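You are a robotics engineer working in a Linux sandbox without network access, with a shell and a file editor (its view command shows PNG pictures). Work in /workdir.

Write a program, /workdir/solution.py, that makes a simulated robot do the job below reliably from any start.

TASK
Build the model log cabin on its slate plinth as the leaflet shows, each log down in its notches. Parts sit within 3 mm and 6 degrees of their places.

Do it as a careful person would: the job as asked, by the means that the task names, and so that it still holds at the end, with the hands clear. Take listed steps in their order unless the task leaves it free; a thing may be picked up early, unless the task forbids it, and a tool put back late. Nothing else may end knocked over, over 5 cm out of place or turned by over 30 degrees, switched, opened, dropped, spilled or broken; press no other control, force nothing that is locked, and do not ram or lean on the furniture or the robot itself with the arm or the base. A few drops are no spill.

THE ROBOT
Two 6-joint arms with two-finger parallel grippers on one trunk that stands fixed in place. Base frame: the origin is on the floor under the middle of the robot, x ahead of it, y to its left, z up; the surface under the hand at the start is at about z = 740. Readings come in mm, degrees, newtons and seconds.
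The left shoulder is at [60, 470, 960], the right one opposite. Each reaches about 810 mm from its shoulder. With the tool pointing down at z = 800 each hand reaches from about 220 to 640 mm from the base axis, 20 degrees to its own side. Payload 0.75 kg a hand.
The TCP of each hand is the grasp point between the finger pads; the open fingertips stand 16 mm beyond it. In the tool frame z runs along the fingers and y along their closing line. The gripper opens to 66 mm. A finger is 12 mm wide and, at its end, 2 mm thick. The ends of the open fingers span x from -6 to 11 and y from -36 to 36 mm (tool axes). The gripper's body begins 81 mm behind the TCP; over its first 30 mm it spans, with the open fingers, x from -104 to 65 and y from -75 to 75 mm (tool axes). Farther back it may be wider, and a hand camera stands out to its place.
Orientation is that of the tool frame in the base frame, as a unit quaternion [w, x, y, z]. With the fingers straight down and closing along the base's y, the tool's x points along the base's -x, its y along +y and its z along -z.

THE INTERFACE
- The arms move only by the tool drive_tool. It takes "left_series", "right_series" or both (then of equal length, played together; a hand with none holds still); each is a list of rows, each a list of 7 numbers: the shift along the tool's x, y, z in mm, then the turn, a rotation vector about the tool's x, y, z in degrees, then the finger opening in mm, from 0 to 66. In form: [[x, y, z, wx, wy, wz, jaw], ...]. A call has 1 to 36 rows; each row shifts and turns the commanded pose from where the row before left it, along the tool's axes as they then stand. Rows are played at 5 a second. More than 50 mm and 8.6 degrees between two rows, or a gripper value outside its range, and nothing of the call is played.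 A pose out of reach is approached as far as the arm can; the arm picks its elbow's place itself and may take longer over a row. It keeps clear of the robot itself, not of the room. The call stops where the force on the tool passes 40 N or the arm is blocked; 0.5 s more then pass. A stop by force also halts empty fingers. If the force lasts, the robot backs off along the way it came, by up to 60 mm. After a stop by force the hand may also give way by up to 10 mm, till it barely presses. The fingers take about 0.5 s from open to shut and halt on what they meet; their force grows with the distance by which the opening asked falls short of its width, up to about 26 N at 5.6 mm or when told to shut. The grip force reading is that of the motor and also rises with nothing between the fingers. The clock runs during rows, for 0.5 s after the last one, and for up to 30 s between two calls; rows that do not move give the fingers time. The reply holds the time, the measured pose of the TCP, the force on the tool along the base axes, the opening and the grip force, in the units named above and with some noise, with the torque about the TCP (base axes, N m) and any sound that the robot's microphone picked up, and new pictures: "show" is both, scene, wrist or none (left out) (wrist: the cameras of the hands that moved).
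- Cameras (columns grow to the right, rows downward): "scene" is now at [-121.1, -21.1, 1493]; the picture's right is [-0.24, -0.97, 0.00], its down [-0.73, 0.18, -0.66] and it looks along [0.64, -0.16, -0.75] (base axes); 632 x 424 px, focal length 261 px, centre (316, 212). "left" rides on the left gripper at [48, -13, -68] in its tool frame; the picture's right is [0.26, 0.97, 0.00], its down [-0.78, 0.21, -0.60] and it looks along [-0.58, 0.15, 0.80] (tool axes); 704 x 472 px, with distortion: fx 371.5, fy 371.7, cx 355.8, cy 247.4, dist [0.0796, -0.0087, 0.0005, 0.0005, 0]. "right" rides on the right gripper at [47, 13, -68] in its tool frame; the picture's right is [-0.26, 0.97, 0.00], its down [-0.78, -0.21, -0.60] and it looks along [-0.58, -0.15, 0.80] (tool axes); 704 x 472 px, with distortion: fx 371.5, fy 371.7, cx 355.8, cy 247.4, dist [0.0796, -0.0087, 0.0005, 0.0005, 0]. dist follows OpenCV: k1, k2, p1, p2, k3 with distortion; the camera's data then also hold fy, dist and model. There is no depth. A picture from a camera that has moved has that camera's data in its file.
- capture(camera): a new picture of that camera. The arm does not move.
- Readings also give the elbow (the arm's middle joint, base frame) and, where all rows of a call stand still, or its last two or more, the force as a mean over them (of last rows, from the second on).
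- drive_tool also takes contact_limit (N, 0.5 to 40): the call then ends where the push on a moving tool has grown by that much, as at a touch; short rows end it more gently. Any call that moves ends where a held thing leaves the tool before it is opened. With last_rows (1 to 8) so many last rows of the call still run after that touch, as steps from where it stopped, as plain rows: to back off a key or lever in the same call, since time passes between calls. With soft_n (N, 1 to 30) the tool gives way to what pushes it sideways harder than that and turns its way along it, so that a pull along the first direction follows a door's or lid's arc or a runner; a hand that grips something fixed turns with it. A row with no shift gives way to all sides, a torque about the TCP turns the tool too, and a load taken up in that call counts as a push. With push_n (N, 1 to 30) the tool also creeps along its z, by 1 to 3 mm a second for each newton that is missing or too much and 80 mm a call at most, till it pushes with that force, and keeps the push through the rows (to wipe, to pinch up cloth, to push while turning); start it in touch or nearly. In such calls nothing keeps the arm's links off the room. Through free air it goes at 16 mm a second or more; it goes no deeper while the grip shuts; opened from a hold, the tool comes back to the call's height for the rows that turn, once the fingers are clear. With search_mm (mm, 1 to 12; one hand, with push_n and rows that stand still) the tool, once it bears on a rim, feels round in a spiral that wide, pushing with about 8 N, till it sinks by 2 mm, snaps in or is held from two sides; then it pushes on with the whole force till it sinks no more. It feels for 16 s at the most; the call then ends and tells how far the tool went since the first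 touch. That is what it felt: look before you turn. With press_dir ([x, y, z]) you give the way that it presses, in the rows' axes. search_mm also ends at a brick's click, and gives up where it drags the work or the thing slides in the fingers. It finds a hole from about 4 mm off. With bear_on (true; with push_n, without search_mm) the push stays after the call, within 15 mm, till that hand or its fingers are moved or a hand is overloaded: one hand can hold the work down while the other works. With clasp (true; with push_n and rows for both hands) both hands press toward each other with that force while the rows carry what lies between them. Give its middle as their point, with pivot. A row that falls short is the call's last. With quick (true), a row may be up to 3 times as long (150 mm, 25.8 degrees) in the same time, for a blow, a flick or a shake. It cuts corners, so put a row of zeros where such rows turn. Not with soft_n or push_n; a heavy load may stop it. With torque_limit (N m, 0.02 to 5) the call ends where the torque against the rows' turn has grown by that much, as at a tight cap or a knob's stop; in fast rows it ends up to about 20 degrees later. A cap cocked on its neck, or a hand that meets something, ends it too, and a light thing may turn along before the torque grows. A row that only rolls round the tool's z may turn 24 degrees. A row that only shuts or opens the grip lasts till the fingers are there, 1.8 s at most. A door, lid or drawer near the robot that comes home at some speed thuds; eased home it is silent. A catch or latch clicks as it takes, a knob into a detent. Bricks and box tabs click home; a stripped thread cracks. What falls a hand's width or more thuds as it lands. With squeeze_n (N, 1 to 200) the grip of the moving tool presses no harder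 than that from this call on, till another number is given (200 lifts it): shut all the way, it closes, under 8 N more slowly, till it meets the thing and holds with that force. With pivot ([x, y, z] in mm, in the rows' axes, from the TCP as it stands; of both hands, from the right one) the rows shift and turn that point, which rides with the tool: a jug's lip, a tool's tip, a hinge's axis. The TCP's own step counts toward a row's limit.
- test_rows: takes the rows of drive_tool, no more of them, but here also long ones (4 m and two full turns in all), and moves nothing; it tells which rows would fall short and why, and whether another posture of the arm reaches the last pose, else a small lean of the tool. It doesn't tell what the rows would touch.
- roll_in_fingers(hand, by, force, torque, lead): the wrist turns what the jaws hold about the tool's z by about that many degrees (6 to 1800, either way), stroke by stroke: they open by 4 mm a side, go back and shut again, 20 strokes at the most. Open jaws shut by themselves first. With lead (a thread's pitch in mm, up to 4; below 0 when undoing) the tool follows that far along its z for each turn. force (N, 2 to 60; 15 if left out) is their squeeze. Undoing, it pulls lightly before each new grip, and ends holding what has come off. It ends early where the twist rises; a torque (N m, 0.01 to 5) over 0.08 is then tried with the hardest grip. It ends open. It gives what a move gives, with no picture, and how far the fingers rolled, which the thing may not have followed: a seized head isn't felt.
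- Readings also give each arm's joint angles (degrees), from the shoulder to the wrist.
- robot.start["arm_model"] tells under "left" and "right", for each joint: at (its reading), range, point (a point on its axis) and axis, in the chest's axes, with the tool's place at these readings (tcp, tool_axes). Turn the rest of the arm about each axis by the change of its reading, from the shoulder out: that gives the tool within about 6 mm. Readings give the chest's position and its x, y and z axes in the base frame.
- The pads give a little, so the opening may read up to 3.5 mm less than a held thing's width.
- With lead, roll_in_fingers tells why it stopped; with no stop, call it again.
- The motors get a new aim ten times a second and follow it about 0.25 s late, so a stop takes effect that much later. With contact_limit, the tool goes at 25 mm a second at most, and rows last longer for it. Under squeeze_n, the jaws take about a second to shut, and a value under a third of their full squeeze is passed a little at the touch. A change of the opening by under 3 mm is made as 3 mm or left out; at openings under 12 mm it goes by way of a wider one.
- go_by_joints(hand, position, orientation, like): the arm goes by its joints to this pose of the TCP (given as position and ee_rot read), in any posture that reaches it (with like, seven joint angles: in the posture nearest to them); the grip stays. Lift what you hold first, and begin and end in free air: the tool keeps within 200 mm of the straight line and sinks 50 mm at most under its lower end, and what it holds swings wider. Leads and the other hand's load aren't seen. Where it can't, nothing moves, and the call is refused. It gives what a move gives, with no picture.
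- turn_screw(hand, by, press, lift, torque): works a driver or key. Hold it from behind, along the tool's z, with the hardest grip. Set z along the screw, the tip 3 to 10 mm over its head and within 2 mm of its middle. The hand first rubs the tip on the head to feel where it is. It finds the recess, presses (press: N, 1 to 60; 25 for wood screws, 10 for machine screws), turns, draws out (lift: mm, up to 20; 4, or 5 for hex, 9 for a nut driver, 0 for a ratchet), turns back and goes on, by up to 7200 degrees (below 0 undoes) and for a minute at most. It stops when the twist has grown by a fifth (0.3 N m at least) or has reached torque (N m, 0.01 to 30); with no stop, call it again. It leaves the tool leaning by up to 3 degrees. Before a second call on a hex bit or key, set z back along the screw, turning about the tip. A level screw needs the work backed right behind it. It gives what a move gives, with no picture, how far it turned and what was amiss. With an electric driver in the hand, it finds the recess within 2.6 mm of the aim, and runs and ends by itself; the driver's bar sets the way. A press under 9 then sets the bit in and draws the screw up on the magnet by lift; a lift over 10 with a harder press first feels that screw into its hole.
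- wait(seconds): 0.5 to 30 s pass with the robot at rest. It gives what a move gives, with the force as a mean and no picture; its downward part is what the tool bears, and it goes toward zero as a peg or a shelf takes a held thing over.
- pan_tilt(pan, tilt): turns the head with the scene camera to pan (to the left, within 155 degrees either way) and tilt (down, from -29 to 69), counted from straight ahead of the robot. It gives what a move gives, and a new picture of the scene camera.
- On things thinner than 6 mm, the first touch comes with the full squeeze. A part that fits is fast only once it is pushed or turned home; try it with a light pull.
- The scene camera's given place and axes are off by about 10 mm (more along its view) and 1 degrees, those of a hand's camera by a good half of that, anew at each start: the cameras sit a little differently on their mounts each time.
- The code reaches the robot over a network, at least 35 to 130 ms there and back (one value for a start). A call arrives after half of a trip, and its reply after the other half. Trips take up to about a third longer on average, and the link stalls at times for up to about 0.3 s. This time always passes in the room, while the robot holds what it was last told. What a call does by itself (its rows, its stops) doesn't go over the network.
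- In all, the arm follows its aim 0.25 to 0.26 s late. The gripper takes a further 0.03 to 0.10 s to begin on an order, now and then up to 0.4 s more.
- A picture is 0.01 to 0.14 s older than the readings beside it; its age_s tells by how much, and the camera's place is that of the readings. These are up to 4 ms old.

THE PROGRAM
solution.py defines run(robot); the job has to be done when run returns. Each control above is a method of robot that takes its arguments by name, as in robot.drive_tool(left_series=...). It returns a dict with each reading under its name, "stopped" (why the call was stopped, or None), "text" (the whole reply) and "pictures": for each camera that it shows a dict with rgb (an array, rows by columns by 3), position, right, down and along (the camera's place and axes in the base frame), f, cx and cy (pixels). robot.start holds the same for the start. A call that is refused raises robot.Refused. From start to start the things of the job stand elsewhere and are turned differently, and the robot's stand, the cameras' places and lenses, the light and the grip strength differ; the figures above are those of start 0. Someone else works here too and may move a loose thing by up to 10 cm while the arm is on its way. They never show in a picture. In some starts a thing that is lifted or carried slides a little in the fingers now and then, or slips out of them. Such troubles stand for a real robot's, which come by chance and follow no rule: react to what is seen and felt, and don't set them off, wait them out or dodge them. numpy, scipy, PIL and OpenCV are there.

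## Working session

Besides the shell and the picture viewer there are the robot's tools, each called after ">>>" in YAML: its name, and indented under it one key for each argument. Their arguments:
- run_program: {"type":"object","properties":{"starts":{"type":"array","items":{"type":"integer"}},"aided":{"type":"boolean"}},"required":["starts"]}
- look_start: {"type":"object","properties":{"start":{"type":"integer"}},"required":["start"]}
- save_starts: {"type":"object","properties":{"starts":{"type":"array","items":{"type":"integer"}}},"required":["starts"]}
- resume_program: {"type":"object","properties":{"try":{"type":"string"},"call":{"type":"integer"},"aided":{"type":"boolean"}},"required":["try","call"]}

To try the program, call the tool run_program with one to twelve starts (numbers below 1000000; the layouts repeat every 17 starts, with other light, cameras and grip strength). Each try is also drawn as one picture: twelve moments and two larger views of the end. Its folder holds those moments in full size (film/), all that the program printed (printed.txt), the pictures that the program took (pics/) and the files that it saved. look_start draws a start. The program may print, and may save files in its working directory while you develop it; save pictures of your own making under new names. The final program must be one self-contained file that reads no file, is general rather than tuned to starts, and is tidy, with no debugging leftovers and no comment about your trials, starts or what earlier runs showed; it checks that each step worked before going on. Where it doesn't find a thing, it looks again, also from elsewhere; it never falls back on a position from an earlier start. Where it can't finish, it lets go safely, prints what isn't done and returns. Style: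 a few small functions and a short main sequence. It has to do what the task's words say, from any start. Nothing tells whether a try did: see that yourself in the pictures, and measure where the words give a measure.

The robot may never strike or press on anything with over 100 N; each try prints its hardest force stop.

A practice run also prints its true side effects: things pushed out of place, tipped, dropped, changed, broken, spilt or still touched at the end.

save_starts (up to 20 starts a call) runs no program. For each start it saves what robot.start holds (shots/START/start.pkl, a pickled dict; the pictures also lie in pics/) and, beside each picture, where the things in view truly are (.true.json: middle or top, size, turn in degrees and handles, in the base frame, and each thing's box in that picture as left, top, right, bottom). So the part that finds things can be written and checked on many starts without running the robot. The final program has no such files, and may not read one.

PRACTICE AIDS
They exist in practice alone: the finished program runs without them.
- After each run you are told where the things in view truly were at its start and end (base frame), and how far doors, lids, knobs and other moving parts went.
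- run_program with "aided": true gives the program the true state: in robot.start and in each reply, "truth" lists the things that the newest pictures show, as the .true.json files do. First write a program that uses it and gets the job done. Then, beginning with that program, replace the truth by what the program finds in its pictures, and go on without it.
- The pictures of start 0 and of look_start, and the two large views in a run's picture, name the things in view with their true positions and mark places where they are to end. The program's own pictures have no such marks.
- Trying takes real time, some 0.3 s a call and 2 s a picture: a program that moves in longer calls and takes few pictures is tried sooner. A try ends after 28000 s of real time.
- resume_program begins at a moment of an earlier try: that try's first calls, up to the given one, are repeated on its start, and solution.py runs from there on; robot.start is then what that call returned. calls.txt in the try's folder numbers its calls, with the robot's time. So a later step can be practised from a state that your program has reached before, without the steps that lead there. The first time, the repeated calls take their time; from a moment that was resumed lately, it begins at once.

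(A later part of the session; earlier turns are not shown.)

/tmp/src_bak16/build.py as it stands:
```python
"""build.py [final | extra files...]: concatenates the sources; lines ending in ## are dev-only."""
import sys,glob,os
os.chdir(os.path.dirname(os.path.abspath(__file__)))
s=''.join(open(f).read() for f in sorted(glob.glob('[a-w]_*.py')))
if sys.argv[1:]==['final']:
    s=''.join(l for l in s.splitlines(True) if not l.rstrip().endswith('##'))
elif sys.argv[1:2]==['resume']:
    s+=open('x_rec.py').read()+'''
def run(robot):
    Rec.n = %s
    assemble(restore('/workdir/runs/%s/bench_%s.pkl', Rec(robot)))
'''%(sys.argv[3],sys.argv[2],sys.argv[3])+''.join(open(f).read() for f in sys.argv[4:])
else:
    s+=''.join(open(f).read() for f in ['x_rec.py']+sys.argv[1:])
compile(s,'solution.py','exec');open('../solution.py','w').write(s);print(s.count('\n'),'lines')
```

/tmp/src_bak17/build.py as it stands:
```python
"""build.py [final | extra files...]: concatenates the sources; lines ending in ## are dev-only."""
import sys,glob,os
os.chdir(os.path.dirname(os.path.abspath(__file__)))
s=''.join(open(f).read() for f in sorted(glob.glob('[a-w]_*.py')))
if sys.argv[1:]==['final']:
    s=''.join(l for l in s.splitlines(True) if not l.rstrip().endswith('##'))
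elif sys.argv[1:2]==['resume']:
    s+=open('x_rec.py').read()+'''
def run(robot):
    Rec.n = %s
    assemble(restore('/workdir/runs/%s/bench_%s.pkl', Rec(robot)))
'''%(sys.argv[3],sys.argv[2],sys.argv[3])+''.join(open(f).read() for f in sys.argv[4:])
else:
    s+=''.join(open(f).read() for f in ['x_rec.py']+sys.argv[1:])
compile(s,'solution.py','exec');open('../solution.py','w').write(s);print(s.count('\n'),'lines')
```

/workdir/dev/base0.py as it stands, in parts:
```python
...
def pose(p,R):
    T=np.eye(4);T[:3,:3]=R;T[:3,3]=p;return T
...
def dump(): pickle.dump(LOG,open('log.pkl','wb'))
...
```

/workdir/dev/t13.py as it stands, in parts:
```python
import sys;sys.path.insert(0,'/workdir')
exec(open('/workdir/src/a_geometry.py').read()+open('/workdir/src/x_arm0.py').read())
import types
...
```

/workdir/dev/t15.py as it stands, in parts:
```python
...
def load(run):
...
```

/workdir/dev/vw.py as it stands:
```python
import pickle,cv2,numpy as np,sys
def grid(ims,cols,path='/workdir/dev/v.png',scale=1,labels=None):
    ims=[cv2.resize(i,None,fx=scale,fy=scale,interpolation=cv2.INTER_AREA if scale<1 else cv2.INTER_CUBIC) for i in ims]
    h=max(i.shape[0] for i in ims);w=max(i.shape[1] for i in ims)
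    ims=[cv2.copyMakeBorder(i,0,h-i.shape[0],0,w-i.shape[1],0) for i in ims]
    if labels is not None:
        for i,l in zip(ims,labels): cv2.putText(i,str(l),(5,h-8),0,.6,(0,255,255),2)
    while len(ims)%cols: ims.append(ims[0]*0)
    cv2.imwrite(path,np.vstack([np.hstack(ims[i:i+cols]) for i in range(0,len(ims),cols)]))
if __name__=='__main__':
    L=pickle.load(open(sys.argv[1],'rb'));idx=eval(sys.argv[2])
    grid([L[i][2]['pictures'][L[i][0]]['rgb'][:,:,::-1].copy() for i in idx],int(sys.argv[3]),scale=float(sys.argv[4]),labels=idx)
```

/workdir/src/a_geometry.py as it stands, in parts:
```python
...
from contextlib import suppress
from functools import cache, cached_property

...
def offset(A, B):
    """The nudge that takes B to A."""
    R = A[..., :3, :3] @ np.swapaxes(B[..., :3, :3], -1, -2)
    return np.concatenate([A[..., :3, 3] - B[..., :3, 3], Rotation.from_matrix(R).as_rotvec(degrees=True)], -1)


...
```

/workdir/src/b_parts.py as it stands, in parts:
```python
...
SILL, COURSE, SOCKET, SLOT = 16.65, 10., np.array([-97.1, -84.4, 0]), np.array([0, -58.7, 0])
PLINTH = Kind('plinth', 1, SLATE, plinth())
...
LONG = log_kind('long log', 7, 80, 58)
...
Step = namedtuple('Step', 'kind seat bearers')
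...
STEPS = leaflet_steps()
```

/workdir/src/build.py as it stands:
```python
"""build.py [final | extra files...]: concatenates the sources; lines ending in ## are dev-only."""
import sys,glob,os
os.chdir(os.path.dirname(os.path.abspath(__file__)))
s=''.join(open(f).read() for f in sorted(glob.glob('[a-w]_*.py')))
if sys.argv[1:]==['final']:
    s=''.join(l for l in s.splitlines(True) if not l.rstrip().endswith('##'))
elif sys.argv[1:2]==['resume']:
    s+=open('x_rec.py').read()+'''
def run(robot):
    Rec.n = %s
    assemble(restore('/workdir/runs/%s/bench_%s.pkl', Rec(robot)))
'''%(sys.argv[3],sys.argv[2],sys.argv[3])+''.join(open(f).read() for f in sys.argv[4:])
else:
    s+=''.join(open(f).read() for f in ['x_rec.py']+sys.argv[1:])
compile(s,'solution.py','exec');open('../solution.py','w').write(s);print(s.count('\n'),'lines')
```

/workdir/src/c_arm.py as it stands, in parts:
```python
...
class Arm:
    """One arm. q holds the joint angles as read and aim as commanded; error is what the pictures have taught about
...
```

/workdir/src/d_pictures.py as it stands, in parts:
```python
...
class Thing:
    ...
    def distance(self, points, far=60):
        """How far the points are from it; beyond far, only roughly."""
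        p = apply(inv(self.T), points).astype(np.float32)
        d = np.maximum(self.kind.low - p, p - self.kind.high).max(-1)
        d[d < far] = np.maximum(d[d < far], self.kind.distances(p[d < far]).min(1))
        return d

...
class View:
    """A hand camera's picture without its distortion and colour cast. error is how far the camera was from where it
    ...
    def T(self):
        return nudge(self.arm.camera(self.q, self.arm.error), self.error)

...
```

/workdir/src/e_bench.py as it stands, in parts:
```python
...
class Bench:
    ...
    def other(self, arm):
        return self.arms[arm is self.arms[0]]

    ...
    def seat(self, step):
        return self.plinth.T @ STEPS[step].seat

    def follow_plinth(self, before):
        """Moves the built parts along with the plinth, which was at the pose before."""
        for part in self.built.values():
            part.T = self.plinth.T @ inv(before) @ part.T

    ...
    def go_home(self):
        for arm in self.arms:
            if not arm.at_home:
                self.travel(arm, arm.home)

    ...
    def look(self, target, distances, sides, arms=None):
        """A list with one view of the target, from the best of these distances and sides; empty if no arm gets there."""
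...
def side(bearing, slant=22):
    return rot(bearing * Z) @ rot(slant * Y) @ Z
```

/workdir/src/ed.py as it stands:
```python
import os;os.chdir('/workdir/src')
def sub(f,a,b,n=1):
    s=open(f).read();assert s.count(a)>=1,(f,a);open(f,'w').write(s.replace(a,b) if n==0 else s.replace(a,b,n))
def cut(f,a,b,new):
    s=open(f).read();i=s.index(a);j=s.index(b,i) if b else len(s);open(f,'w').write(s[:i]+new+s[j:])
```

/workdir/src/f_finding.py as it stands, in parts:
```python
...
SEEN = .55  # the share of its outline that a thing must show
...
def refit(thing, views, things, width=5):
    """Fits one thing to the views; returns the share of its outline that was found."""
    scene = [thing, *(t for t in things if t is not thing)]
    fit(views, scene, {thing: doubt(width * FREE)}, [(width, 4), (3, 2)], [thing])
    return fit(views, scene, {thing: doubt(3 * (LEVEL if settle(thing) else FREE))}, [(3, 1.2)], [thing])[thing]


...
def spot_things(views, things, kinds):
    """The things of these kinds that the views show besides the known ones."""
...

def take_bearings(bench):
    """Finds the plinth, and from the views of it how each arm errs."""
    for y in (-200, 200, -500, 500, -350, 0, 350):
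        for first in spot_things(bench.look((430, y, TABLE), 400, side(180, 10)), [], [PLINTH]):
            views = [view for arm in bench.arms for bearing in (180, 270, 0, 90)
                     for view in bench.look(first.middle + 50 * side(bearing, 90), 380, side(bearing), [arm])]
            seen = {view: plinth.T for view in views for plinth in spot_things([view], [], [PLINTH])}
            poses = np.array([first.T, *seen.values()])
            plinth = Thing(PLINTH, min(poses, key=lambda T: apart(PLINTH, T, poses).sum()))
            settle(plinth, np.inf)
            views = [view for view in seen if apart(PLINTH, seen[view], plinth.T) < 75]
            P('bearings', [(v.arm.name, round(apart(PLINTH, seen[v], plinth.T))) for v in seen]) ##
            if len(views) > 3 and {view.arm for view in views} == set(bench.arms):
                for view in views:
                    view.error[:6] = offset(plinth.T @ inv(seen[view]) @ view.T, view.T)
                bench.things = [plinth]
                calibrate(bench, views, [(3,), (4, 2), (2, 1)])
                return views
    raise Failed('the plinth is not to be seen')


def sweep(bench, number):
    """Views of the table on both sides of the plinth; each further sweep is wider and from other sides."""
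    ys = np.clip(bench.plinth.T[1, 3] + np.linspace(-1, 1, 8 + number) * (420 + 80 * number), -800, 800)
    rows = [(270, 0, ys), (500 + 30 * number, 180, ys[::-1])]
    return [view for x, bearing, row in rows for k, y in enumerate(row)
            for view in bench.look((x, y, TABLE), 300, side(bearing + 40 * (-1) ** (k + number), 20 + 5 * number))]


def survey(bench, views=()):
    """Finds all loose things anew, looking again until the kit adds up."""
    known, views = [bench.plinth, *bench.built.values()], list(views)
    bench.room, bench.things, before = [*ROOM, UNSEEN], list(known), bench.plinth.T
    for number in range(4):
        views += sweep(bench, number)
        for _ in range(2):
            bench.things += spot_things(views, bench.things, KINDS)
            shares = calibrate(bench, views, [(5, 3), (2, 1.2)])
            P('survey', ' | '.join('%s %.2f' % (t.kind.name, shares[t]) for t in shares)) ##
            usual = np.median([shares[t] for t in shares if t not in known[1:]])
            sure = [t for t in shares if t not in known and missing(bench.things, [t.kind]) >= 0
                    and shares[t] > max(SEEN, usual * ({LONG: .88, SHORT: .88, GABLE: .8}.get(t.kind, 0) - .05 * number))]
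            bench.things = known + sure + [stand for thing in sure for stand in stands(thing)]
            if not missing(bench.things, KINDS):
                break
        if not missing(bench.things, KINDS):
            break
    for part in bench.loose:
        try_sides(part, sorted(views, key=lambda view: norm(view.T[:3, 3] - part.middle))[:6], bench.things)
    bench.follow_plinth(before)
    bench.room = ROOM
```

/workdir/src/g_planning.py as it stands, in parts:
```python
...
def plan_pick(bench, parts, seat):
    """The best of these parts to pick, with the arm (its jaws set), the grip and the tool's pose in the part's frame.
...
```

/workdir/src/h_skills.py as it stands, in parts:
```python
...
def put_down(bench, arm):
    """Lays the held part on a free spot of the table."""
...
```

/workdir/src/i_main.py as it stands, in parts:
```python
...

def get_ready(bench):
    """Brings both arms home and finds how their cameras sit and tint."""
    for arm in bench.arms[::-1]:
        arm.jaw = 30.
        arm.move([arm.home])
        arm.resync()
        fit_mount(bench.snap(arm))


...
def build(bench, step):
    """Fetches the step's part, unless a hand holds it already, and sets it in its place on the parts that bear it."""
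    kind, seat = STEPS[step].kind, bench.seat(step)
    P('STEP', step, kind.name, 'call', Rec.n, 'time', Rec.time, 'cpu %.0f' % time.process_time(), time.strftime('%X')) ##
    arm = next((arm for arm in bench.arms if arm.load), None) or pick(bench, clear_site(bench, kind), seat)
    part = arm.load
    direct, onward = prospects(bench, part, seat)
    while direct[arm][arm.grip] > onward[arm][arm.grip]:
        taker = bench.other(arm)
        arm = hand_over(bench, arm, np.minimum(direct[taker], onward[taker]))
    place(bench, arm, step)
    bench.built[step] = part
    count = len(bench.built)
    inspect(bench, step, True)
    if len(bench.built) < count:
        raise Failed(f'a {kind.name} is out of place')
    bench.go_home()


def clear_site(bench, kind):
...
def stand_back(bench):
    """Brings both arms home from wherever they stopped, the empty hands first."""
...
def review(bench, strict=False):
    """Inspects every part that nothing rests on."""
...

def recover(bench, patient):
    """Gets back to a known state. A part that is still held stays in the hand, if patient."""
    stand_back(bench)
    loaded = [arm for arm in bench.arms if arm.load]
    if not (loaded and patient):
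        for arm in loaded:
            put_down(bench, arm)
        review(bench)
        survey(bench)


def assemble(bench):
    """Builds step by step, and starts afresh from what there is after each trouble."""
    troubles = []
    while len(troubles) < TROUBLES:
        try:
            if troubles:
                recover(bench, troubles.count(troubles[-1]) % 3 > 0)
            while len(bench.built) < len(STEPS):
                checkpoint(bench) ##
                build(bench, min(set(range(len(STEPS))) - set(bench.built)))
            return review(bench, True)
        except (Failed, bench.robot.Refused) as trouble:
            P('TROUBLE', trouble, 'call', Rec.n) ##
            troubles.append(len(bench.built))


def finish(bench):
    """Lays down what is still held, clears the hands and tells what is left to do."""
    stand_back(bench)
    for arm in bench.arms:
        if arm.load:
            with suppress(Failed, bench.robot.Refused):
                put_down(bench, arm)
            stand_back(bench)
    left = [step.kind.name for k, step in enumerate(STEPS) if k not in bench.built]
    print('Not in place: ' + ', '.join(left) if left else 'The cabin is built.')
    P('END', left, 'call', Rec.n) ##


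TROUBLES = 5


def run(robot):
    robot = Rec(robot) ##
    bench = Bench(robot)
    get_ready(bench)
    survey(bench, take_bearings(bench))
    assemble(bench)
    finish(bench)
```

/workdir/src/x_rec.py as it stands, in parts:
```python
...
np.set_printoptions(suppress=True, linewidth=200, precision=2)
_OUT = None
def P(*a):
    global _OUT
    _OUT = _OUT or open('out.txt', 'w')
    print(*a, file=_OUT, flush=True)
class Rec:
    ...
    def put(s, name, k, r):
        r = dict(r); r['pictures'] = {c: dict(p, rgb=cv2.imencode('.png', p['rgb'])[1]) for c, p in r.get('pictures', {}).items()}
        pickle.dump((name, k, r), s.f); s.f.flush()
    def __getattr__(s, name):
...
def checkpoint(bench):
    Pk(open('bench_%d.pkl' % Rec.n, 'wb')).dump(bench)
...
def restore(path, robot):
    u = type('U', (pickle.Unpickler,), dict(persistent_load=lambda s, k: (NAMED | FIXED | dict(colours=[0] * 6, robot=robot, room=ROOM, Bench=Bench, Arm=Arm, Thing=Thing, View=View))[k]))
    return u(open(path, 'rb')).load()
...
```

```bash
cd /workdir/runs; grep "STEP\|END\|TROUBLE" 019_start10/out.txt | cut -c1-110; grep -c . 019_start10/calls.txt; grep -c capture 019_start10/calls.txt; cd ../dev; export OMP_NUM_THREADS=1 OPENBLAS_NUM_THREADS=1; cat > t37.py <<'EOF'
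import sys;sys.path.insert(0,'/workdir/dev')
from off import *
import cProfile,pstats
class R:
    Refused=KeyError
    def test_rows(s,**k): return {}
def sj(s,g): s.jaw=g
S.Arm.set_jaw=sj
c=sorted(int(f.split('_')[-1][:-4]) for f in glob.glob('/workdir/runs/019_start10/bench_*.pkl'))[2]
b=restore(f'/workdir/runs/019_start10/bench_{c}.pkl',R())
cProfile.run("S.plan_pick(b,[t for t in b.loose if t.kind is LONG],b.seat(2))",'/tmp/pr')
pstats.Stats('/tmp/pr').sort_stats('tottime').print_stats(8)
EOF
python t37.py | tail -16
```

```text
STEP 0 short log call 62 time 146.2 cpu 52 12:23:01
STEP 1 short log call 129 time 258.8 cpu 60 12:25:14
STEP 2 long log call 206 time 358.2 cpu 69 12:27:18
STEP 3 long log call 274 time 446.4 cpu 77 12:29:17
TROUBLE the fingers missed the long log call 299
STEP 3 long log call 347 time 591.3 cpu 113 12:32:10
STEP 4 short log call 432 time 736.4 cpu 119 12:35:10
STEP 5 short log call 505 time 824.7 cpu 125 12:37:14
TROUBLE the fingers missed the short log call 532
STEP 5 short log call 579 time 969.3 cpu 155 12:39:55
STEP 6 long log call 675 time 1100.5 cpu 161 12:42:44
STEP 7 long log call 765 time 1228.7 cpu 166 12:45:37
TROUBLE the left hand lost its part call 790
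STEP 7 long log call 848 time 1381.3 cpu 192 12:48:18
STEP 8 short log call 972 time 1555.7 cpu 199 12:51:42
STEP 9 short log call 1042 time 1637.7 cpu 203 12:53:25
STEP 10 long log call 1142 time 1745.0 cpu 208 12:55:55
STEP 11 long log call 1241 time 1875.8 cpu 213 12:58:33
STEP 12 door call 1335 time 2002.3 cpu 217 13:01:10
STEP 13 gable call 1414 time 2098.2 cpu 221 13:03:27
STEP 14 gable call 1517 time 2214.3 cpu 227 13:06:07
STEP 15 long log call 1594 time 2307.4 cpu 230 13:07:51
STEP 16 roof call 1692 time 2415.4 cpu 235 13:10:39
STEP 17 chimney call 1759 time 2499.1 cpu 238 13:12:16
STEP 18 flagpole call 1853 time 2602.5 cpu 241 13:14:24
END [] call 1968
1968
279
         149445 function calls (149417 primitive calls) in 13.152 seconds

   Ordered by: internal time
   List reduced from 263 to 8 due to restriction <8>

   ncalls  tottime  percall  cumtime  percall filename:lineno(function)
     7630    4.926    0.001    4.926    0.001 {method 'reduce' of 'numpy.ufunc' objects}
     2307    2.173    0.001    8.808    0.004 /workdir/solution.py:477(distance)
      120    2.027    0.017    2.027    0.017 {built-in method scipy.spatial._distance_pybind.cdist_euclidean}
     2489    1.534    0.001    1.546    0.001 /workdir/solution.py:42(apply)
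      120    0.873    0.007    3.381    0.028 /workdir/solution.py:882(between)
     2307    0.462    0.000    0.462    0.000 {method 'reduceat' of 'numpy.ufunc' objects}
      178    0.152    0.001    0.199    0.001 /workdir/solution.py:323(fk)
     2307    0.151    0.000    0.613    0.000 /workdir/solution.py:89(distances)
```

```bash
cd /workdir/runs/019_start10; ls; ls pics | wc -l; ls pics | head -8 | tr '\n' ' '; ls pics | tail -4 | tr '\n' ' '; du -sh pics st film; head -c 600 calls.txt
```

```text
bench_1042.pkl
bench_1142.pkl
bench_1241.pkl
bench_129.pkl
bench_1335.pkl
bench_1414.pkl
bench_1517.pkl
bench_1594.pkl
bench_1692.pkl
bench_1759.pkl
bench_1853.pkl
bench_206.pkl
bench_274.pkl
bench_347.pkl
bench_432.pkl
bench_505.pkl
bench_579.pkl
bench_62.pkl
bench_675.pkl
bench_765.pkl
bench_848.pkl
bench_972.pkl
calls.txt
film.png
out.txt
printed.txt
solution.py
st
0
2.8M	st
1 1.9 s drive_tool
2 2.7 s go_by_joints
3 2.7 s capture
4 4.7 s drive_tool
5 5.5 s go_by_joints
6 5.6 s capture
7 7.9 s drive_tool
8 8.0 s capture
9 10.0 s drive_tool
10 10.1 s capture
11 13.1 s drive_tool
12 13.2 s capture
13 17.1 s drive_tool
14 17.2 s capture
15 24.5 s drive_tool
16 24.6 s capture
17 27.1 s drive_tool
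18 31.1 s drive_tool
19 31.1 s capture
20 39.1 s drive_tool
21 41.1 s drive_tool
22 41.2 s capture
23 44.7 s drive_tool
24 44.9 s capture
25 47.6 s drive_tool
26 47.6 s capture
27 54.8 s drive_tool
28 54.9 s capture
29 57.4 s drive_tool
30 57.4 s capture
31 59.9 s drive_tool
3ls: cannot access 'pics': No such file or directory
ls: cannot access 'pics': No such file or directory
ls: cannot access 'pics': No such file or directory
du: cannot access 'pics': No such file or directory
du: cannot access 'film': No such file or directory
```

```bash
cd /workdir/src; cat > /tmp/e3.py <<'EOF'
import sys;sys.path.insert(0,'/workdir/src')
from ed import *
sub('d_pictures.py',"        d = np.maximum(self.kind.low - p, p - self.kind.high).max(-1)\n","        d = reduce(np.maximum, np.moveaxis(np.maximum(self.kind.low - p, p - self.kind.high), -1, 0))\n")
sub('a_geometry.py',"cache, cached_property","cache, cached_property, reduce")
sub('f_finding.py',"def take_bearings(bench):",'''def views_around(bench, place, arms):
    return [view for bearing in (180, 270, 0, 90) for view in bench.look(place + 50 * side(bearing, 90), 380, side(bearing), arms)]


def take_bearings(bench):''')
cut('f_finding.py',"            views = [view for arm in bench.arms for bearing","            seen = {","            views = [view for arm in bench.arms for view in views_around(bench, first.middle, [arm])]\n")
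sub('f_finding.py',"def sweep(bench, number):",'''def check_plinth(bench):
    """Looks whether the plinth is still in its place, and finds it again if not."""
    plinth, before = bench.plinth, bench.plinth.T
    views = views_around(bench, plinth.middle, bench.arms)
    share = refit(plinth, views, bench.things)
    P('plinth %.2f' % share, offset(plinth.T, before)) ##
    if share < SEEN:
        plinth.T = next((found.T for found in spot_things(views, [], [PLINTH])), before)
    bench.follow_plinth(before)


def sweep(bench, number):''')
sub('f_finding.py',"""    known, views = [bench.plinth, *bench.built.values()], list(views)
""","""    bench.go_home()
    known, views = [bench.plinth, *bench.built.values()], list(views)
""")
cut('i_main.py',"def recover(","def finish(",'''def recover(bench, patient):
    """Gets back to a known state. A part that is still held stays in the hand, if patient."""
    loaded = [arm for arm in bench.arms if arm.load]
    if not (loaded and patient):
        for arm in loaded:
            put_down(bench, arm)
        check_plinth(bench)
        review(bench)
        survey(bench)


def assemble(bench):
    """Builds step by step, and starts afresh from what there is after each trouble."""
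    troubles = []
    while len(troubles) < 20 and troubles.count(len(bench.built)) < 7:
        try:
            if troubles:
                stand_back(bench)
            if not bench.things:
                get_ready(bench)
                survey(bench, take_bearings(bench))
            elif troubles:
                recover(bench, troubles.count(troubles[-1]) % 3 > 0)
            while len(bench.built) < len(STEPS):
                checkpoint(bench) ##
                build(bench, min(set(range(len(STEPS))) - set(bench.built)))
            return review(bench, True)
        except (Failed, ValueError, bench.robot.Refused) as trouble:
            P('TROUBLE', trouble, 'call', Rec.n, '' if isinstance(trouble, Failed) else traceback.format_exc()) ##
            print(f'Trouble: {trouble}')
            troubles.append(len(bench.built))
            if len(troubles) >= TROUBLES or troubles.count(troubles[-1]) >= 4: return ##


''')
sub('i_main.py',"TROUBLES = 5\n\n\n","")
sub('i_main.py',"""    get_ready(bench)
    survey(bench, take_bearings(bench))
    assemble(bench)""","    assemble(bench)")
sub('x_rec.py',"_OUT = None\n","_OUT = None\nTROUBLES = 9\n")
sub('x_rec.py',"""        pickle.dump((name, k, r), s.f)""","""        if name == 'capture':
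            os.makedirs('st', exist_ok=True); pickle.dump(r.pop('pictures')[k['camera']] | dict(name=k['camera']), open('st/%d.pic' % Rec.n, 'wb'))
        pickle.dump((name, k, r), s.f)""")
open('/workdir/dev/off.py','a').write('''
def view_at(run,n):
    b=restore(f'/workdir/runs/{run}/st/{n}.pkl',None);p=pickle.load(open(f'/workdir/runs/{run}/st/{n}.pic','rb'));p['rgb']=cv2.imdecode(p['rgb'],1)
    a=b.arms[p['name']=='left'];return b,View(p,a,b.other(a))
def shots(run): return sorted(int(os.path.basename(f)[:-4]) for f in glob.glob(f'/workdir/runs/{run}/st/*.pic'))
''')
EOF
python /tmp/e3.py; python build.py; cd ../dev; export OMP_NUM_THREADS=1 OPENBLAS_NUM_THREADS=1; python t37.py | tail -16 | head -9; cat t25.py; cat vw.py
```

```text
1595 lines
         197892 function calls (197864 primitive calls) in 9.785 seconds

   Ordered by: internal time
   List reduced from 264 to 8 due to restriction <8>

   ncalls  tottime  percall  cumtime  percall filename:lineno(function)
     2307    2.151    0.001    5.277    0.002 /workdir/solution.py:477(distance)
      120    2.026    0.017    2.026    0.017 {built-in method scipy.spatial._distance_pybind.cdist_euclidean}
     2489    1.733    0.001    1.746    0.001 /workdir/solution.py:42(apply)
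import sys;sys.path.insert(0,'/workdir/dev')
from off import *
# overlay of the state on pictures: run calls first cols scale
def views(run,calls,first=0):
    out={}
    f=open(f'/workdir/runs/{run}/rec.pkl','rb')
    for i in range(first,max(calls)+1):
        n,k,r=pickle.load(f)
        if i in calls and n=='capture':
            b=restore(f'/workdir/runs/{run}/st/{i}.pkl',None);a=b.arms[k['camera']=='left'];p=r['pictures'][a.name];p['rgb']=cv2.imdecode(p['rgb'],1)
            out[i]=b,View(p,a,b.other(a)),r
    return out
if __name__=='__main__':
    run=sys.argv[1];V=views(run,eval(sys.argv[2]),int(sys.argv[3]))
    grid([draw(v,b.things) for b,v,r in V.values()],int(sys.argv[4]),scale=float(sys.argv[5]),labels=list(V))
import pickle,cv2,numpy as np,sys
def grid(ims,cols,path='/workdir/dev/v.png',scale=1,labels=None):
    ims=[cv2.resize(i,None,fx=scale,fy=scale,interpolation=cv2.INTER_AREA if scale<1 else cv2.INTER_CUBIC) for i in ims]
    h=max(i.shape[0] for i in ims);w=max(i.shape[1] for i in ims)
    ims=[cv2.copyMakeBorder(i,0,h-i.shape[0],0,w-i.shape[1],0) for i in ims]
    if labels is not None:
        for i,l in zip(ims,labels): cv2.putText(i,str(l),(5,h-8),0,.6,(0,255,255),2)
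    while len(ims)%cols: ims.append(ims[0]*0)
    cv2.imwrite(path,np.vstack([np.hstack(ims[i:i+cols]) for i in range(0,len(ims),cols)]))
if __name__=='__main__':
    L=pickle.load(open(sys.argv[1],'rb'));idx=eval(sys.argv[2])
    grid([L[i][2]['pictures'][L[i][0]]['rgb'][:,:,::-1].copy() for i in idx],int(sys.argv[3]),scale=float(sys.argv[4]),labels=idx)
```

```bash
cd /workdir/src; cat > x_near.py <<'EOF'

def low_steps(courses):
    steps, eaves = [], SILL + courses * COURSE + .7
    steps = STEPS[:2 * courses]; n = len(steps); down = pose((courses - 6) * COURSE * Z)
    return steps + [Step(s.kind, down @ s.seat, [b - 12 + n - (b > 12) for b in s.bearers]) for s in STEPS[13:18]]
STEPS[:] = low_steps(2)
TROUBLES = 4
_clear = clear_site
def clear_site(bench, kind):
    return [min(_clear(bench, kind), key=lambda t: t.T[0, 3])]
EOF
python build.py x_near.py
```

```text
1605 lines
```

>>> run_program:
  starts: [13,8]
  aided: true

```text
start 13: the program ran to its end; ended at 1244 s after 817 calls; force stops 0; side effects: none; picture: runs/024_start13/film.png
truly, at the start (base frame, mm): cabin plinth middle [398.0, -229.0, 757.0], turned -91.0 degrees; short log middle [230.0, -438.0, 759.0], turned -90.0 degrees; long log middle [210.0, 176.0, 759.0], turned -91.0 degrees; short log middle [282.0, -438.0, 759.0], turned -90.0 degrees; long log middle [263.0, 218.0, 759.0], turned 100.0 degrees; short log middle [334.0, -438.0, 759.0], turned -90.0 degrees; long log middle [314.0, 174.0, 759.0], turned -91.0 degrees; short log middle [386.0, -438.0, 759.0], turned -90.0 degrees; long log middle [366.0, 173.0, 759.0], turned -91.0 degrees; short log middle [438.0, -438.0, 759.0], turned -90.0 degrees; long log middle [418.0, 172.0, 759.0],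 turned -91.0 degrees; short log middle [490.0, -438.0, 759.0], turned -90.0 degrees; long log middle [470.0, 171.0, 759.0], turned -91.0 degrees; gable middle [230.0, -592.0, 772.0], turned -90.0 degrees; gable middle [282.0, -592.0, 772.0], turned -90.0 degrees; long log middle [381.0, 50.0, 759.0], turned 172.0 degrees
truly, at the end (base frame, mm): cabin plinth middle [398.0, -229.0, 757.0], turned -91.0 degrees; long log middle [452.0, -229.0, 777.0], turned -91.0 degrees; short log middle [413.0, -171.0, 767.0], turned 179.0 degrees; long log middle [371.0, -228.0, 777.0], turned 89.0 degrees; short log middle [334.0, -438.0, 759.0], turned -90.0 degrees; long log middle [412.0, -229.0, 812.0], turned 89.0 degrees; short log middle [386.0, -438.0, 759.0], turned -90.0 degrees; long log middle [366.0, 173.0, 759.0], turned -91.0 degrees; short log middle [438.0, -438.0, 759.0], turned -90.0 degrees; long log middle [418.0, 172.0, 759.0], turned -91.0 degrees; short log middle [490.0, -438.0, 759.0], turned -90.0 degrees; long log middle [470.0, 171.0, 759.0], turned -91.0 degrees; gable middle [412.0, -170.0, 800.0], turned -1.0 degrees; long log middle [381.0, 50.0, 759.0], turned 172.0 degrees; toy door middle [307.0, -2.0, 778.0], turned -1.0 degrees; cabin roof middle [411.0, -229.0, 818.0], turned -91.0 degrees
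Trouble: the long log is not where it was
The cabin is built.

start 8: the program ran to its end; ended at 1160 s after 793 calls; force stops 0; side effects: none; picture: runs/024_start8/film.png
truly, at the start (base frame, mm): cabin plinth middle [415.0, -318.0, 757.0], turned -81.0 degrees; short log middle [244.0, -471.0, 759.0], turned -87.0 degrees; long log middle [211.0, 63.0, 759.0], turned -90.0 degrees; short log middle [282.0, -538.0, 759.0], turned -90.0 degrees; long log middle [263.0, 63.0, 759.0], turned -90.0 degrees; short log middle [334.0, -538.0, 759.0], turned -90.0 degrees; long log middle [315.0, 63.0, 759.0], turned -90.0 degrees; short log middle [386.0, -538.0, 759.0], turned -90.0 degrees; long log middle [367.0, 62.0, 759.0], turned -90.0 degrees; short log middle [438.0, -538.0, 759.0], turned -90.0 degrees; long log middle [419.0, 62.0, 759.0], turned -90.0 degrees; short log middle [490.0, -538.0, 759.0], turned -90.0 degrees; long log middle [480.0, 130.0, 759.0], turned -78.0 degrees; gable middle [230.0, -692.0, 772.0], turned -90.0 degrees; gable middle [311.0, -686.0, 772.0], turned 82.0 degrees; long log middle [295.0, -59.0, 759.0], turned 2.0 degrees
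truly, at the end (base frame, mm): cabin plinth middle [415.0, -318.0, 757.0], turned -81.0 degrees; long log middle [467.0, -310.0, 777.0], turned -81.0 degrees; short log middle [418.0, -258.0, 767.0], turned 9.0 degrees; long log middle [388.0, -321.0, 777.0], turned -81.0 degrees; short log middle [334.0, -538.0, 759.0], turned -90.0 degrees; long log middle [315.0, 63.0, 759.0], turned -90.0 degrees; short log middle [386.0, -538.0, 759.0], turned -90.0 degrees; long log middle [367.0, 62.0, 759.0], turned -90.0 degrees; short log middle [438.0, -538.0, 759.0], turned -90.0 degrees; long log middle [419.0, 62.0, 759.0], turned -90.0 degrees; short log middle [490.0, -538.0, 759.0], turned -90.0 degrees; long log middle [480.0, 130.0, 759.0], turned -78.0 degrees; gable middle [418.0, -258.0, 800.0], turned -171.0 degrees; long log middle [427.0, -316.0, 812.0], turned 99.0 degrees; toy door middle [309.0, -113.0, 778.0], turned 0.0 degrees; cabin roof middle [427.0, -315.0, 818.0], turned -81.0 degrees
Trouble: the fingers missed the long log
The cabin is built.
```

```bash
cd /workdir/runs; for r in 024_start13 024_start8; do echo $r; grep "STEP\|plan\|  gap\|TROUBLE\|INSPECT\|SUNK\|plinth \|STOP\|route\|hold" $r/out.txt | cut -c1-170; done
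```

```text
024_start13
  explain | plinth 2845/2331 0.84 [ 412. -209.  746.] [-0.07 -0.    1.  ]
  explain | plinth 152/437 0.16 [ 424. -184.  749.] [ 0.06 -0.29  0.96] | plinth 378/581 0.19 [ 415. -211.  755.] [-0.07 -0.04  1.  ]
  explain | plinth 2124/1787 0.82 [ 400. -211.  736.] [-0.07 -0.01  1.  ]
  explain | plinth 2176/1813 0.82 [ 426. -207.  748.] [-0.06  0.02  1.  ]
  explain | plinth 2188/1811 0.81 [ 420. -202.  741.] [-0.06  0.02  1.  ]
  explain | plinth 2296/1895 0.83 [ 396. -207.  731.] [-0.07 -0.01  1.  ]
  explain | plinth 1978/1675 0.82 [ 427. -224.  747.] [-0.05  0.06  1.  ]
  explain | plinth 2295/1920 0.83 [ 423. -219.  734.] [-0.05  0.05  1.  ]
  explain | plinth 2082/1740 0.81 [ 416. -213.  725.] [-0.06  0.04  1.  ]
  explain | plinth 1642/1393 0.82 [ 411. -217.  727.] [-0.05  0.03  1.  ]
survey plinth 0.82 | leaflet 0.78 | roof 0.77 | chimney 0.77 | door 0.73 | door holder 0.00 | flagpole 0.73 | pole holder 0.00 | short log 0.72 | gable 0.71 | short log 0
survey plinth 0.82 | leaflet 0.78 | roof 0.77 | chimney 0.77 | door 0.74 | flagpole 0.74 | gable 0.71 | gable 0.72 | long log 0.78 | long log 0.78 | long log 0.77 | long 
STEP 0 short log call 62 time 136.1 cpu 104 16:28:21
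plan right short log [ 233.86 -416.5   758.65] cost 15.0 grip 3 jaw 27 [ 21.47  24.32 136.57 -11.14  35.56 -53.55] [-0.24 -0.26 -0.94] cant 14
  gap 19.9 19.7
  hold 0.75 0.75 [ 0.62  0.19 -0.82  0.98  0.34  0.22] call 93
  SUNK 0.9 caught 1 [-0.3  -0.59  0.    0.13  0.24 -0.12]
  hold 0.71 0.71 [ 0.54 -0.02 -0.46  0.74  0.75  0.08] call 111
INSPECT 0 short log 0.79 0.81 [ 0.42  0.32 -0.01 -0.18 -0.09  0.46] off 0.5 rise 0.2 call 127
STEP 1 short log call 128 time 248.4 cpu 112 16:31:35
plan right short log [ 286.15 -417.    758.65] cost 1.7 grip 4 jaw 36 [  7.67  20.09 138.79   3.41  18.2  -78.5 ] [-0. -0. -1.] cant 0
  gap 19.1 19.7
  hold 0.72 0.72 [ 0.21 -0.11 -0.88 -0.27  0.43  0.04] call 154
  SUNK 0.4 caught 1 [ 0.4  -0.15  0.   -0.34  0.25  0.03]
  hold 0.71 0.71 [ 0.19  0.02 -0.11  0.03  0.68  0.  ] call 174
INSPECT 0 short log 0.78 0.81 [ 0.56  0.15  0.16  0.16 -0.26  0.51] off 0.6 rise 0.4 call 192
INSPECT 1 short log 0.75 0.81 [ 0.82 -0.18  0.14 -0.02  0.27  0.09] off 0.9 rise 0.2 call 192
STEP 2 long log call 193 time 332.4 cpu 116 16:34:02
plan right long log [219.12 198.39 758.65] cost 15.8 grip 0 jaw 27 [ 70.37  72.85  38.91  31.34  43.12 -26.54] [-0.2   0.51 -0.84] cant 14
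TROUBLE the long log is not where it was call 197 
plinth 0.80 [ 0.11 -0.37  0.   -0.   -0.   -0.05]
INSPECT 0 short log 0.77 0.81 [ 0.52  0.14  0.23  0.21 -0.35  0.54] off 0.6 rise 0.5 call 229
INSPECT 1 short log 0.75 0.81 [ 0.77 -0.22  0.11 -0.01  0.25  0.09] off 0.8 rise 0.2 call 229
INSPECT 0 short log 0.77 0.81 [ 0.54  0.14  0.17  0.2  -0.48  0.54] off 0.6 rise 0.5 call 235
INSPECT 1 short log 0.75 0.81 [ 0.75 -0.2   0.11  0.01  0.03  0.05] off 0.8 rise 0.1 call 235
survey plinth 0.81 | short log 0.00 | short log 0.00 | leaflet 0.78 | roof 0.80 | chimney 0.75 | door 0.76 | door holder 0.00 | flagpole 0.75 | pole holder 0.00 | long lo
STEP 2 long log call 271 time 492.7 cpu 179 16:38:38
plan right long log [231.38 102.66 756.08] cost 2.6 grip 7 jaw 27 [ 70.87  60.99  58.3   11.43  46.78 -19.34] [-0.05  0.23 -0.97] cant 0
plan right long log [232.72 102.06 760.39] cost 4.0 grip 7 jaw 36 [ 68.96  61.09  57.64  17.53  48.62 -22.8 ] [-0.13  0.25 -0.96] cant 7
  gap 19.5 19.7
  hold 0.66 0.67 [-2.25  0.08  1.76  0.33 -1.   -0.45] call 305
  SUNK 0.3 caught 1 [ 0.76 -0.39  0.   -0.3  -0.08 -0.11]
  hold 0.65 0.65 [-0.2  -0.07  0.06  0.56  0.44 -0.08] call 325
INSPECT 2 long log 0.77 0.81 [-0.81 -0.31  0.16  0.11 -0.17 -0.14] off 0.9 rise 0.4 call 341
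STEP 3 long log call 342 time 620.3 cpu 187 16:42:07
plan left long log [271.05 239.18 757.69] cost 12.3 grip 45 jaw 36 [-43.41  32.47 115.51  -8.66  41.07  48.35] [-0.18 -0.01 -0.98] cant 0
  gap 19.1 19.7
  hold 0.52 0.52 [-0.19  0.46  0.93 -0.22  1.59 -0.45] [-0.87 -0.56 -0.44 -0.04  0.04  0.09  0.  ] call 370
  gap 19.1 19.7
  hold 0.72 0.72 [-0.03 -0.14  1.61 -0.04 -1.62 -0.31] call 397
  SUNK -0.4 caught 1 [-0.36 -0.05  0.    0.2   0.01  0.07]
  hold 0.76 0.76 [ 0.15 -0.12  0.09  0.2  -0.12 -0.02] call 418
INSPECT 2 long log 0.77 0.81 [-0.98  0.2   0.03 -0.06 -0.07 -0.19] off 1.0 rise 0.1 call 434
INSPECT 3 long log 0.81 0.81 [-0.64  0.45  0.02  0.29 -0.1  -0.11] off 0.8 rise 0.2 call 434
STEP 4 gable call 435 time 753.3 cpu 195 16:46:19
plan right gable [ 232.23 -571.47  749.3 ] cost 2.4 grip 4 jaw 26 [-39.89  16.98 140.34   4.78  20.49  52.72] [ 0.  0. -1.] cant 0
  gap 17.9 19.3
  hold 0.74 0.74 [-0.4  -0.29 -0.34 -0.22 -0.54  0.09] call 461
  SUNK -0.5 caught 1 [ 0.11 -0.6   0.    0.   -0.13  0.01]
  hold 0.62 0.62 [ 0.42 -0.01  0.19 -0.   -0.14 -0.05] call 485
INSPECT 4 gable 0.79 0.81 [-1.07 -0.1   0.09  0.12 -0.05  0.33] off 1.1 rise 0.2 call 501
STEP 5 gable call 502 time 837.7 cpu 200 16:48:53
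plan right gable [ 284.39 -571.77  749.3 ] cost 1.0 grip 4 jaw 35 [-32.3   21.76 131.64   4.45  24.3   60.52] [-0.  0. -1.] cant 0
  gap 17.9 19.3
  hold 0.66 0.66 [ 0.24 -0.23 -0.8  -0.18 -0.46  0.22] call 528
  SUNK -0.5 caught 1 [-0.5  -0.31  0.   -0.24  0.05  0.18]
  hold 0.66 0.66 [ 0.41 -0.1  -0.01  0.26 -0.34 -0.09] call 548
INSPECT 4 gable 0.78 0.81 [-1.23 -0.1  -0.08  0.09  0.13  0.38] off 1.2 rise 0.0 call 565
INSPECT 5 gable 0.79 0.81 [-1.07  0.21 -0.07  0.07 -0.13  0.05] off 1.1 rise 0.0 call 565
STEP 6 long log call 566 time 920.7 cpu 204 16:50:57
plan right long log [323.04 194.76 758.65] cost 8.0 grip 80 jaw 36 [ 63.27  68.66  46.27  21.66  36.26 -33.29] [ 0.01  0.5  -0.87] cant 0
  gap 19.1 19.7
  hold 0.62 0.62 [-0.19 -0.06 -0.33 -0.11  0.37  0.12] call 595
  SUNK 2.9 caught 3 [-0.55  0.38  0.    0.05  0.43 -0.17]
  hold 0.68 0.68 [ 0.54 -0.16  0.35 -0.07 -0.38 -0.06] call 615
  hold 0.61 0.61 [-0.2   0.14 -0.37 -0.08  0.25  0.17] call 625
  SUNK 2.3 caught 3 [-0.62  0.19  0.    0.04  0.56 -0.12]
  hold 0.69 0.69 [ 0.21 -0.15  0.52  0.   -0.2  -0.09] call 648
INSPECT 6 long log 0.79 0.82 [-0.48  0.83 -0.09 -0.26 -0.12  0.15] off 1.0 rise 0.1 call 666
STEP 7 roof call 667 time 1041.9 cpu 212 16:54:50
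plan right roof [ 433.85 -592.78  746.38] cost 1.2 grip 4 jaw 27 [-24.73  35.52  96.28   7.76  47.42 -25.1 ] [-0.    0.06 -1.  ] cant 0
  gap 11.3 11.4
  hold 0.74 0.74 [-0.29 -0.2   0.03 -0.04  0.25 -0.02] call 697
  SUNK -0.3 caught 1 [-0.32 -0.44  0.   -0.09  0.06 -0.12]
  hold 0.71 0.71 [-0.74 -0.08  0.29 -0.06 -0.23 -0.05] call 718
INSPECT 7 roof 0.79 0.84 [-0.82  0.48  0.15 -0.01 -0.12  0.22] off 1.0 rise 0.3 call 735
STEP 8 chimney call 736 time 1128.6 cpu 216 16:57:15
plan right chimney [249.31 -17.41 750.89] cost 2.8 grip 20 jaw 42 [  51.4    43.27  100.13   49.66   31.57 -101.68] [-0.21  0.4  -0.89] cant 0
  gap 25.0 26.0
  hold 0.75 0.75 [-0.73 -0.01  0.38 -0.21 -0.46 -0.18] call 765
  SUNK -0.9 caught 1 [-1.01  0.4   0.   -0.09  0.22 -0.02]
  hold 0.76 0.76 [-0.36  0.   -0.32  0.1  -0.65 -0.07] call 789
INSPECT 8 chimney 0.82 0.83 [-0.78  1.21  0.13 -0.06  0.05  0.37] off 1.5 rise 0.2 call 804
INSPECT 8 chimney 0.81 0.83 [-0.88  1.14  0.2  -0.09  0.11  0.29] off 1.5 rise 0.3 call 811
024_start8
  explain | plinth 1923/1573 0.82 [ 433. -324.  740.] [0.02 0.01 1.  ]
  explain | plinth 2047/1689 0.77 [ 436. -320.  741.] [0.02 0.02 1.  ]
  explain | plinth 2088/1732 0.79 [ 424. -318.  736.] [ 0.01 -0.    1.  ]
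  explain | plinth 2341/1939 0.79 [ 424. -320.  738.] [ 0.02 -0.01  1.  ]
  explain | plinth 2144/1748 0.81 [ 434. -324.  742.] [0.02 0.01 1.  ]
  explain | plinth 1841/1546 0.81 [ 434. -320.  736.] [-0.01  0.06  1.  ]
  explain | plinth 2359/1927 0.83 [ 430. -317.  738.] [-0.02  0.07  1.  ]
  explain | plinth 2124/1752 0.80 [ 428. -314.  724.] [-0.02  0.06  1.  ]
  explain | plinth 1868/1557 0.81 [ 429. -311.  728.] [-0.03  0.06  1.  ]
survey plinth 0.80 | leaflet 0.80 | roof 0.76 | chimney 0.79 | door 0.71 | door holder 0.00 | flagpole 0.68 | pole holder 0.00 | gable 0.77 | long log 0.78 | long log 0.7
STEP 0 short log call 64 time 141.9 cpu 72 16:27:51
plan right short log [ 248.28 -475.1   758.65] cost 5.5 grip 4 jaw 27 [ -0.29  20.12 139.8   -2.03  27.13  87.67] [-0.12 -0.01 -0.99] cant 7
  gap 19.0 19.7
  hold 0.73 0.73 [-0.05 -0.27 -0.79 -1.09 -0.07  0.06] call 89
  SUNK 0.1 caught 1 [ 0.28  0.4   0.    0.3   0.08 -0.07]
  hold 0.68 0.68 [ 0.06 -0.1  -0.6  -0.15  0.33 -0.21] call 111
INSPECT 0 short log 0.74 0.79 [ 0.46 -0.28  0.02 -0.05 -0.37  0.25] off 0.5 rise 0.1 call 128
STEP 1 short log call 129 time 257.9 cpu 80 16:31:03
plan right short log [ 286.05 -542.67  758.65] cost 1.3 grip 5 jaw 36 [-17.32  22.06 135.04  -1.28  22.93  72.57] [-0. -0. -1.] cant 0
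  gap 19.0 19.7
  hold 0.73 0.73 [ 0.13 -0.06 -0.97 -0.15  0.15 -0.06] call 156
  SUNK 0.7 caught 1 [-0.27 -0.36  0.   -0.29  0.1   0.21]
  hold 0.68 0.68 [-0.18 -0.1   0.06  0.14  0.3  -0.19] call 176
INSPECT 0 short log 0.71 0.79 [ 0.43 -0.36  0.06  0.12 -0.56  0.4 ] off 0.6 rise 0.3 call 193
INSPECT 1 short log 0.71 0.79 [-0.35  0.38  0.17 -0.04 -0.24 -0.28] off 0.5 rise 0.2 call 193
STEP 2 long log call 194 time 338.0 cpu 84 16:33:20
plan right long log [216.1   60.48 758.65] cost 14.0 grip 7 jaw 27 [ 67.86  60.27  60.71  22.36  52.22 -33.58] [-0.23  0.26 -0.94] cant 14
  gap 20.1 19.7
  hold 0.77 0.77 [-0.56  0.18 -1.   -0.1  -0.11 -0.12] call 231
  SUNK 2.0 caught 3 [-1.52 -1.48  0.   -0.34  0.13  0.21]
  hold 0.68 0.68 [ 0.13 -0.07  0.08 -0.01  0.22 -0.36] call 249
INSPECT 2 long log 0.74 0.79 [0.58 1.19 0.03 0.01 0.06 0.19] off 1.3 rise 0.1 call 270
STEP 3 long log call 271 time 433.8 cpu 92 16:36:26
plan right long log [267.77  59.89 758.65] cost 1.7 grip 7 jaw 36 [ 67.59  59.79  60.36   6.78  46.22 -27.04] [ 0.    0.26 -0.97] cant 0
  gap 0.0 19.7
TROUBLE the fingers missed the long log call 299 
plinth 0.77 [ 0.17 -0.05  0.   -0.   -0.   -0.04]
INSPECT 2 long log 0.73 0.79 [ 0.44  1.2  -0.05  0.07 -0.08  0.18] off 1.3 rise 0.1 call 319
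survey plinth 0.80 | short log 0.00 | short log 0.00 | long log 0.00 | leaflet 0.82 | roof 0.77 | chimney 0.80 | door 0.75 | door holder 0.00 | flagpole 0.70 | pole holde
survey plinth 0.80 | short log 0.00 | short log 0.00 | long log 0.00 | leaflet 0.82 | roof 0.77 | chimney 0.80 | door 0.74 | flagpole 0.70 | long log 0.80 | gable 0.77 | 
STEP 3 long log call 355 time 580.4 cpu 163 16:40:55
plan right long log [233.39  57.8  758.65] cost 1.8 grip 4 jaw 36 [ 72.84  67.16  44.51  -1.13  68.41 -15.77] [-0. -0. -1.] cant 0
  gap 19.0 19.7
  hold 0.75 0.76 [ 0.15 -0.41 -0.42  0.04 -0.16 -0.14] call 388
  SUNK -0.2 caught 1 [-1.58 -0.41  0.   -0.11  0.32  0.16]
  hold 0.70 0.70 [ 0.08 -0.   -0.38  0.07  0.53  0.06] call 407
INSPECT 2 long log 0.76 0.80 [ 0.33  0.96 -0.05  0.03  0.11  0.17] off 1.0 rise 0.1 call 422
INSPECT 3 long log 0.76 0.80 [-0.45  1.62  0.17  0.22  0.15 -0.18] off 1.7 rise 0.4 call 422
STEP 4 gable call 423 time 700.2 cpu 168 16:44:06
plan right gable [ 233.33 -696.43  749.3 ] cost 0.9 grip 4 jaw 35 [-52.6   25.21 124.7   -0.94  30.18  36.96] [ 0.  0. -1.] cant 0
plan right gable [ 231.38 -698.58  745.85] cost 0.9 grip 5 jaw 35 [-51.07  25.88 124.79  -6.25  29.34  42.38] [-0.03 -0.03 -1.  ] cant 0
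  gap 17.7 19.3
  hold 0.66 0.67 [ 2.03 -0.1  -3.97 -0.4   1.46 -0.25] call 455
  SUNK -1.6 caught 1 [-0.02 -0.02  0.   -0.18 -0.06  0.08]
  hold 0.68 0.68 [ 0.2  -0.06 -0.08  0.13 -0.14 -0.21] call 476
INSPECT 4 gable 0.78 0.80 [ 0.37  1.39  0.07 -0.13 -0.11 -0.28] off 1.5 rise 0.2 call 492
STEP 5 gable call 493 time 789.9 cpu 173 16:46:34
plan right gable [ 314.63 -690.12  749.3 ] cost 0.9 grip 5 jaw 35 [-40.75  31.07 113.58  -0.97  35.42  57.14] [-0. -0. -1.] cant 0
  gap 17.7 19.3
  hold 0.72 0.73 [ 0.32 -0.12 -0.18 -0.36 -0.7  -0.12] call 520
  SUNK -0.4 caught 1 [ 0.06 -0.16  0.    0.    0.3  -0.03]
  hold 0.69 0.69 [-0.12  0.   -0.06 -0.06 -0.15 -0.01] call 540
INSPECT 4 gable 0.76 0.80 [-0.03  1.4  -0.3  -0.11  0.03 -0.21] off 1.5 rise -0.2 call 558
INSPECT 5 gable 0.77 0.80 [-0.39  1.09 -0.09 -0.03  0.01 -0.21] off 1.2 rise -0.0 call 558
STEP 6 long log call 559 time 871.5 cpu 177 16:48:57
plan right long log [300.11 -63.1  758.65] cost 1.1 grip 4 jaw 36 [60.19 51.06 76.84 -1.13 52.16 58.2 ] [-0. -0. -1.] cant 0
  gap 19.0 19.7
  hold 0.73 0.73 [-0.57 -0.19  1.6  -0.36 -1.07 -0.26] call 589
  SUNK 0.2 caught 1 [ 0.33  0.34  0.   -0.13 -0.09 -0.07]
  hold 0.74 0.74 [-0.46 -0.09  0.1  -0.07  0.05  0.04] call 608
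INSPECT 6 long log 0.76 0.80 [-0.18  0.32 -0.07 -0.14  0.18 -0.09] off 0.4 rise 0.2 call 625
STEP 7 roof call 626 time 957.2 cpu 183 16:51:21
plan right roof [ 467.39 -723.8   745.98] cost 1.0 grip 4 jaw 27 [-32.73  48.44  72.06   2.57  61.61 -30.8 ] [ 0.    0.06 -1.  ] cant 0
  gap 11.2 11.4
  hold 0.70 0.71 [-0.92 -0.1   4.11 -0.08 -0.23  0.09] call 662
  SUNK 0.7 caught 1 [-0.56 -0.64  0.   -0.16  0.16 -0.02]
  hold 0.73 0.73 [ 0.11 -0.08  0.48  0.   -0.19 -0.06] call 681
INSPECT 7 roof 0.76 0.82 [-1.28  0.64 -0.07 -0.22  0.07  0.09] off 1.5 rise 0.3 call 698
STEP 8 chimney call 699 time 1046.0 cpu 186 16:53:41
plan right chimney [ 216.47 -173.93  740.  ] cost 0.9 grip 12 jaw 42 [ 62.92  29.07 112.3   -1.15  38.69  76.01] [-0.  0. -1.] cant 0
  gap 24.8 26.0
  hold 0.76 0.76 [ 1.38 -0.11  1.31 -0.43  0.58 -0.09] call 730
  SUNK -0.1 caught 1 [-0.89 -0.08  0.   -0.    0.23  0.01]
  hold 0.75 0.75 [ 0.38  0.03  0.16 -0.08  0.6   0.2 ] call 756
INSPECT 8 chimney 0.81 0.81 [-0.83  1.24 -0.08 -0.22 -0.06  0.4 ] off 1.6 rise -0.0 call 780
INSPECT 8 chimney 0.81 0.82 [-0.86  1.3  -0.12 -0.24 -0.02  0.38] off 1.7 rise -0.1 call 787
```

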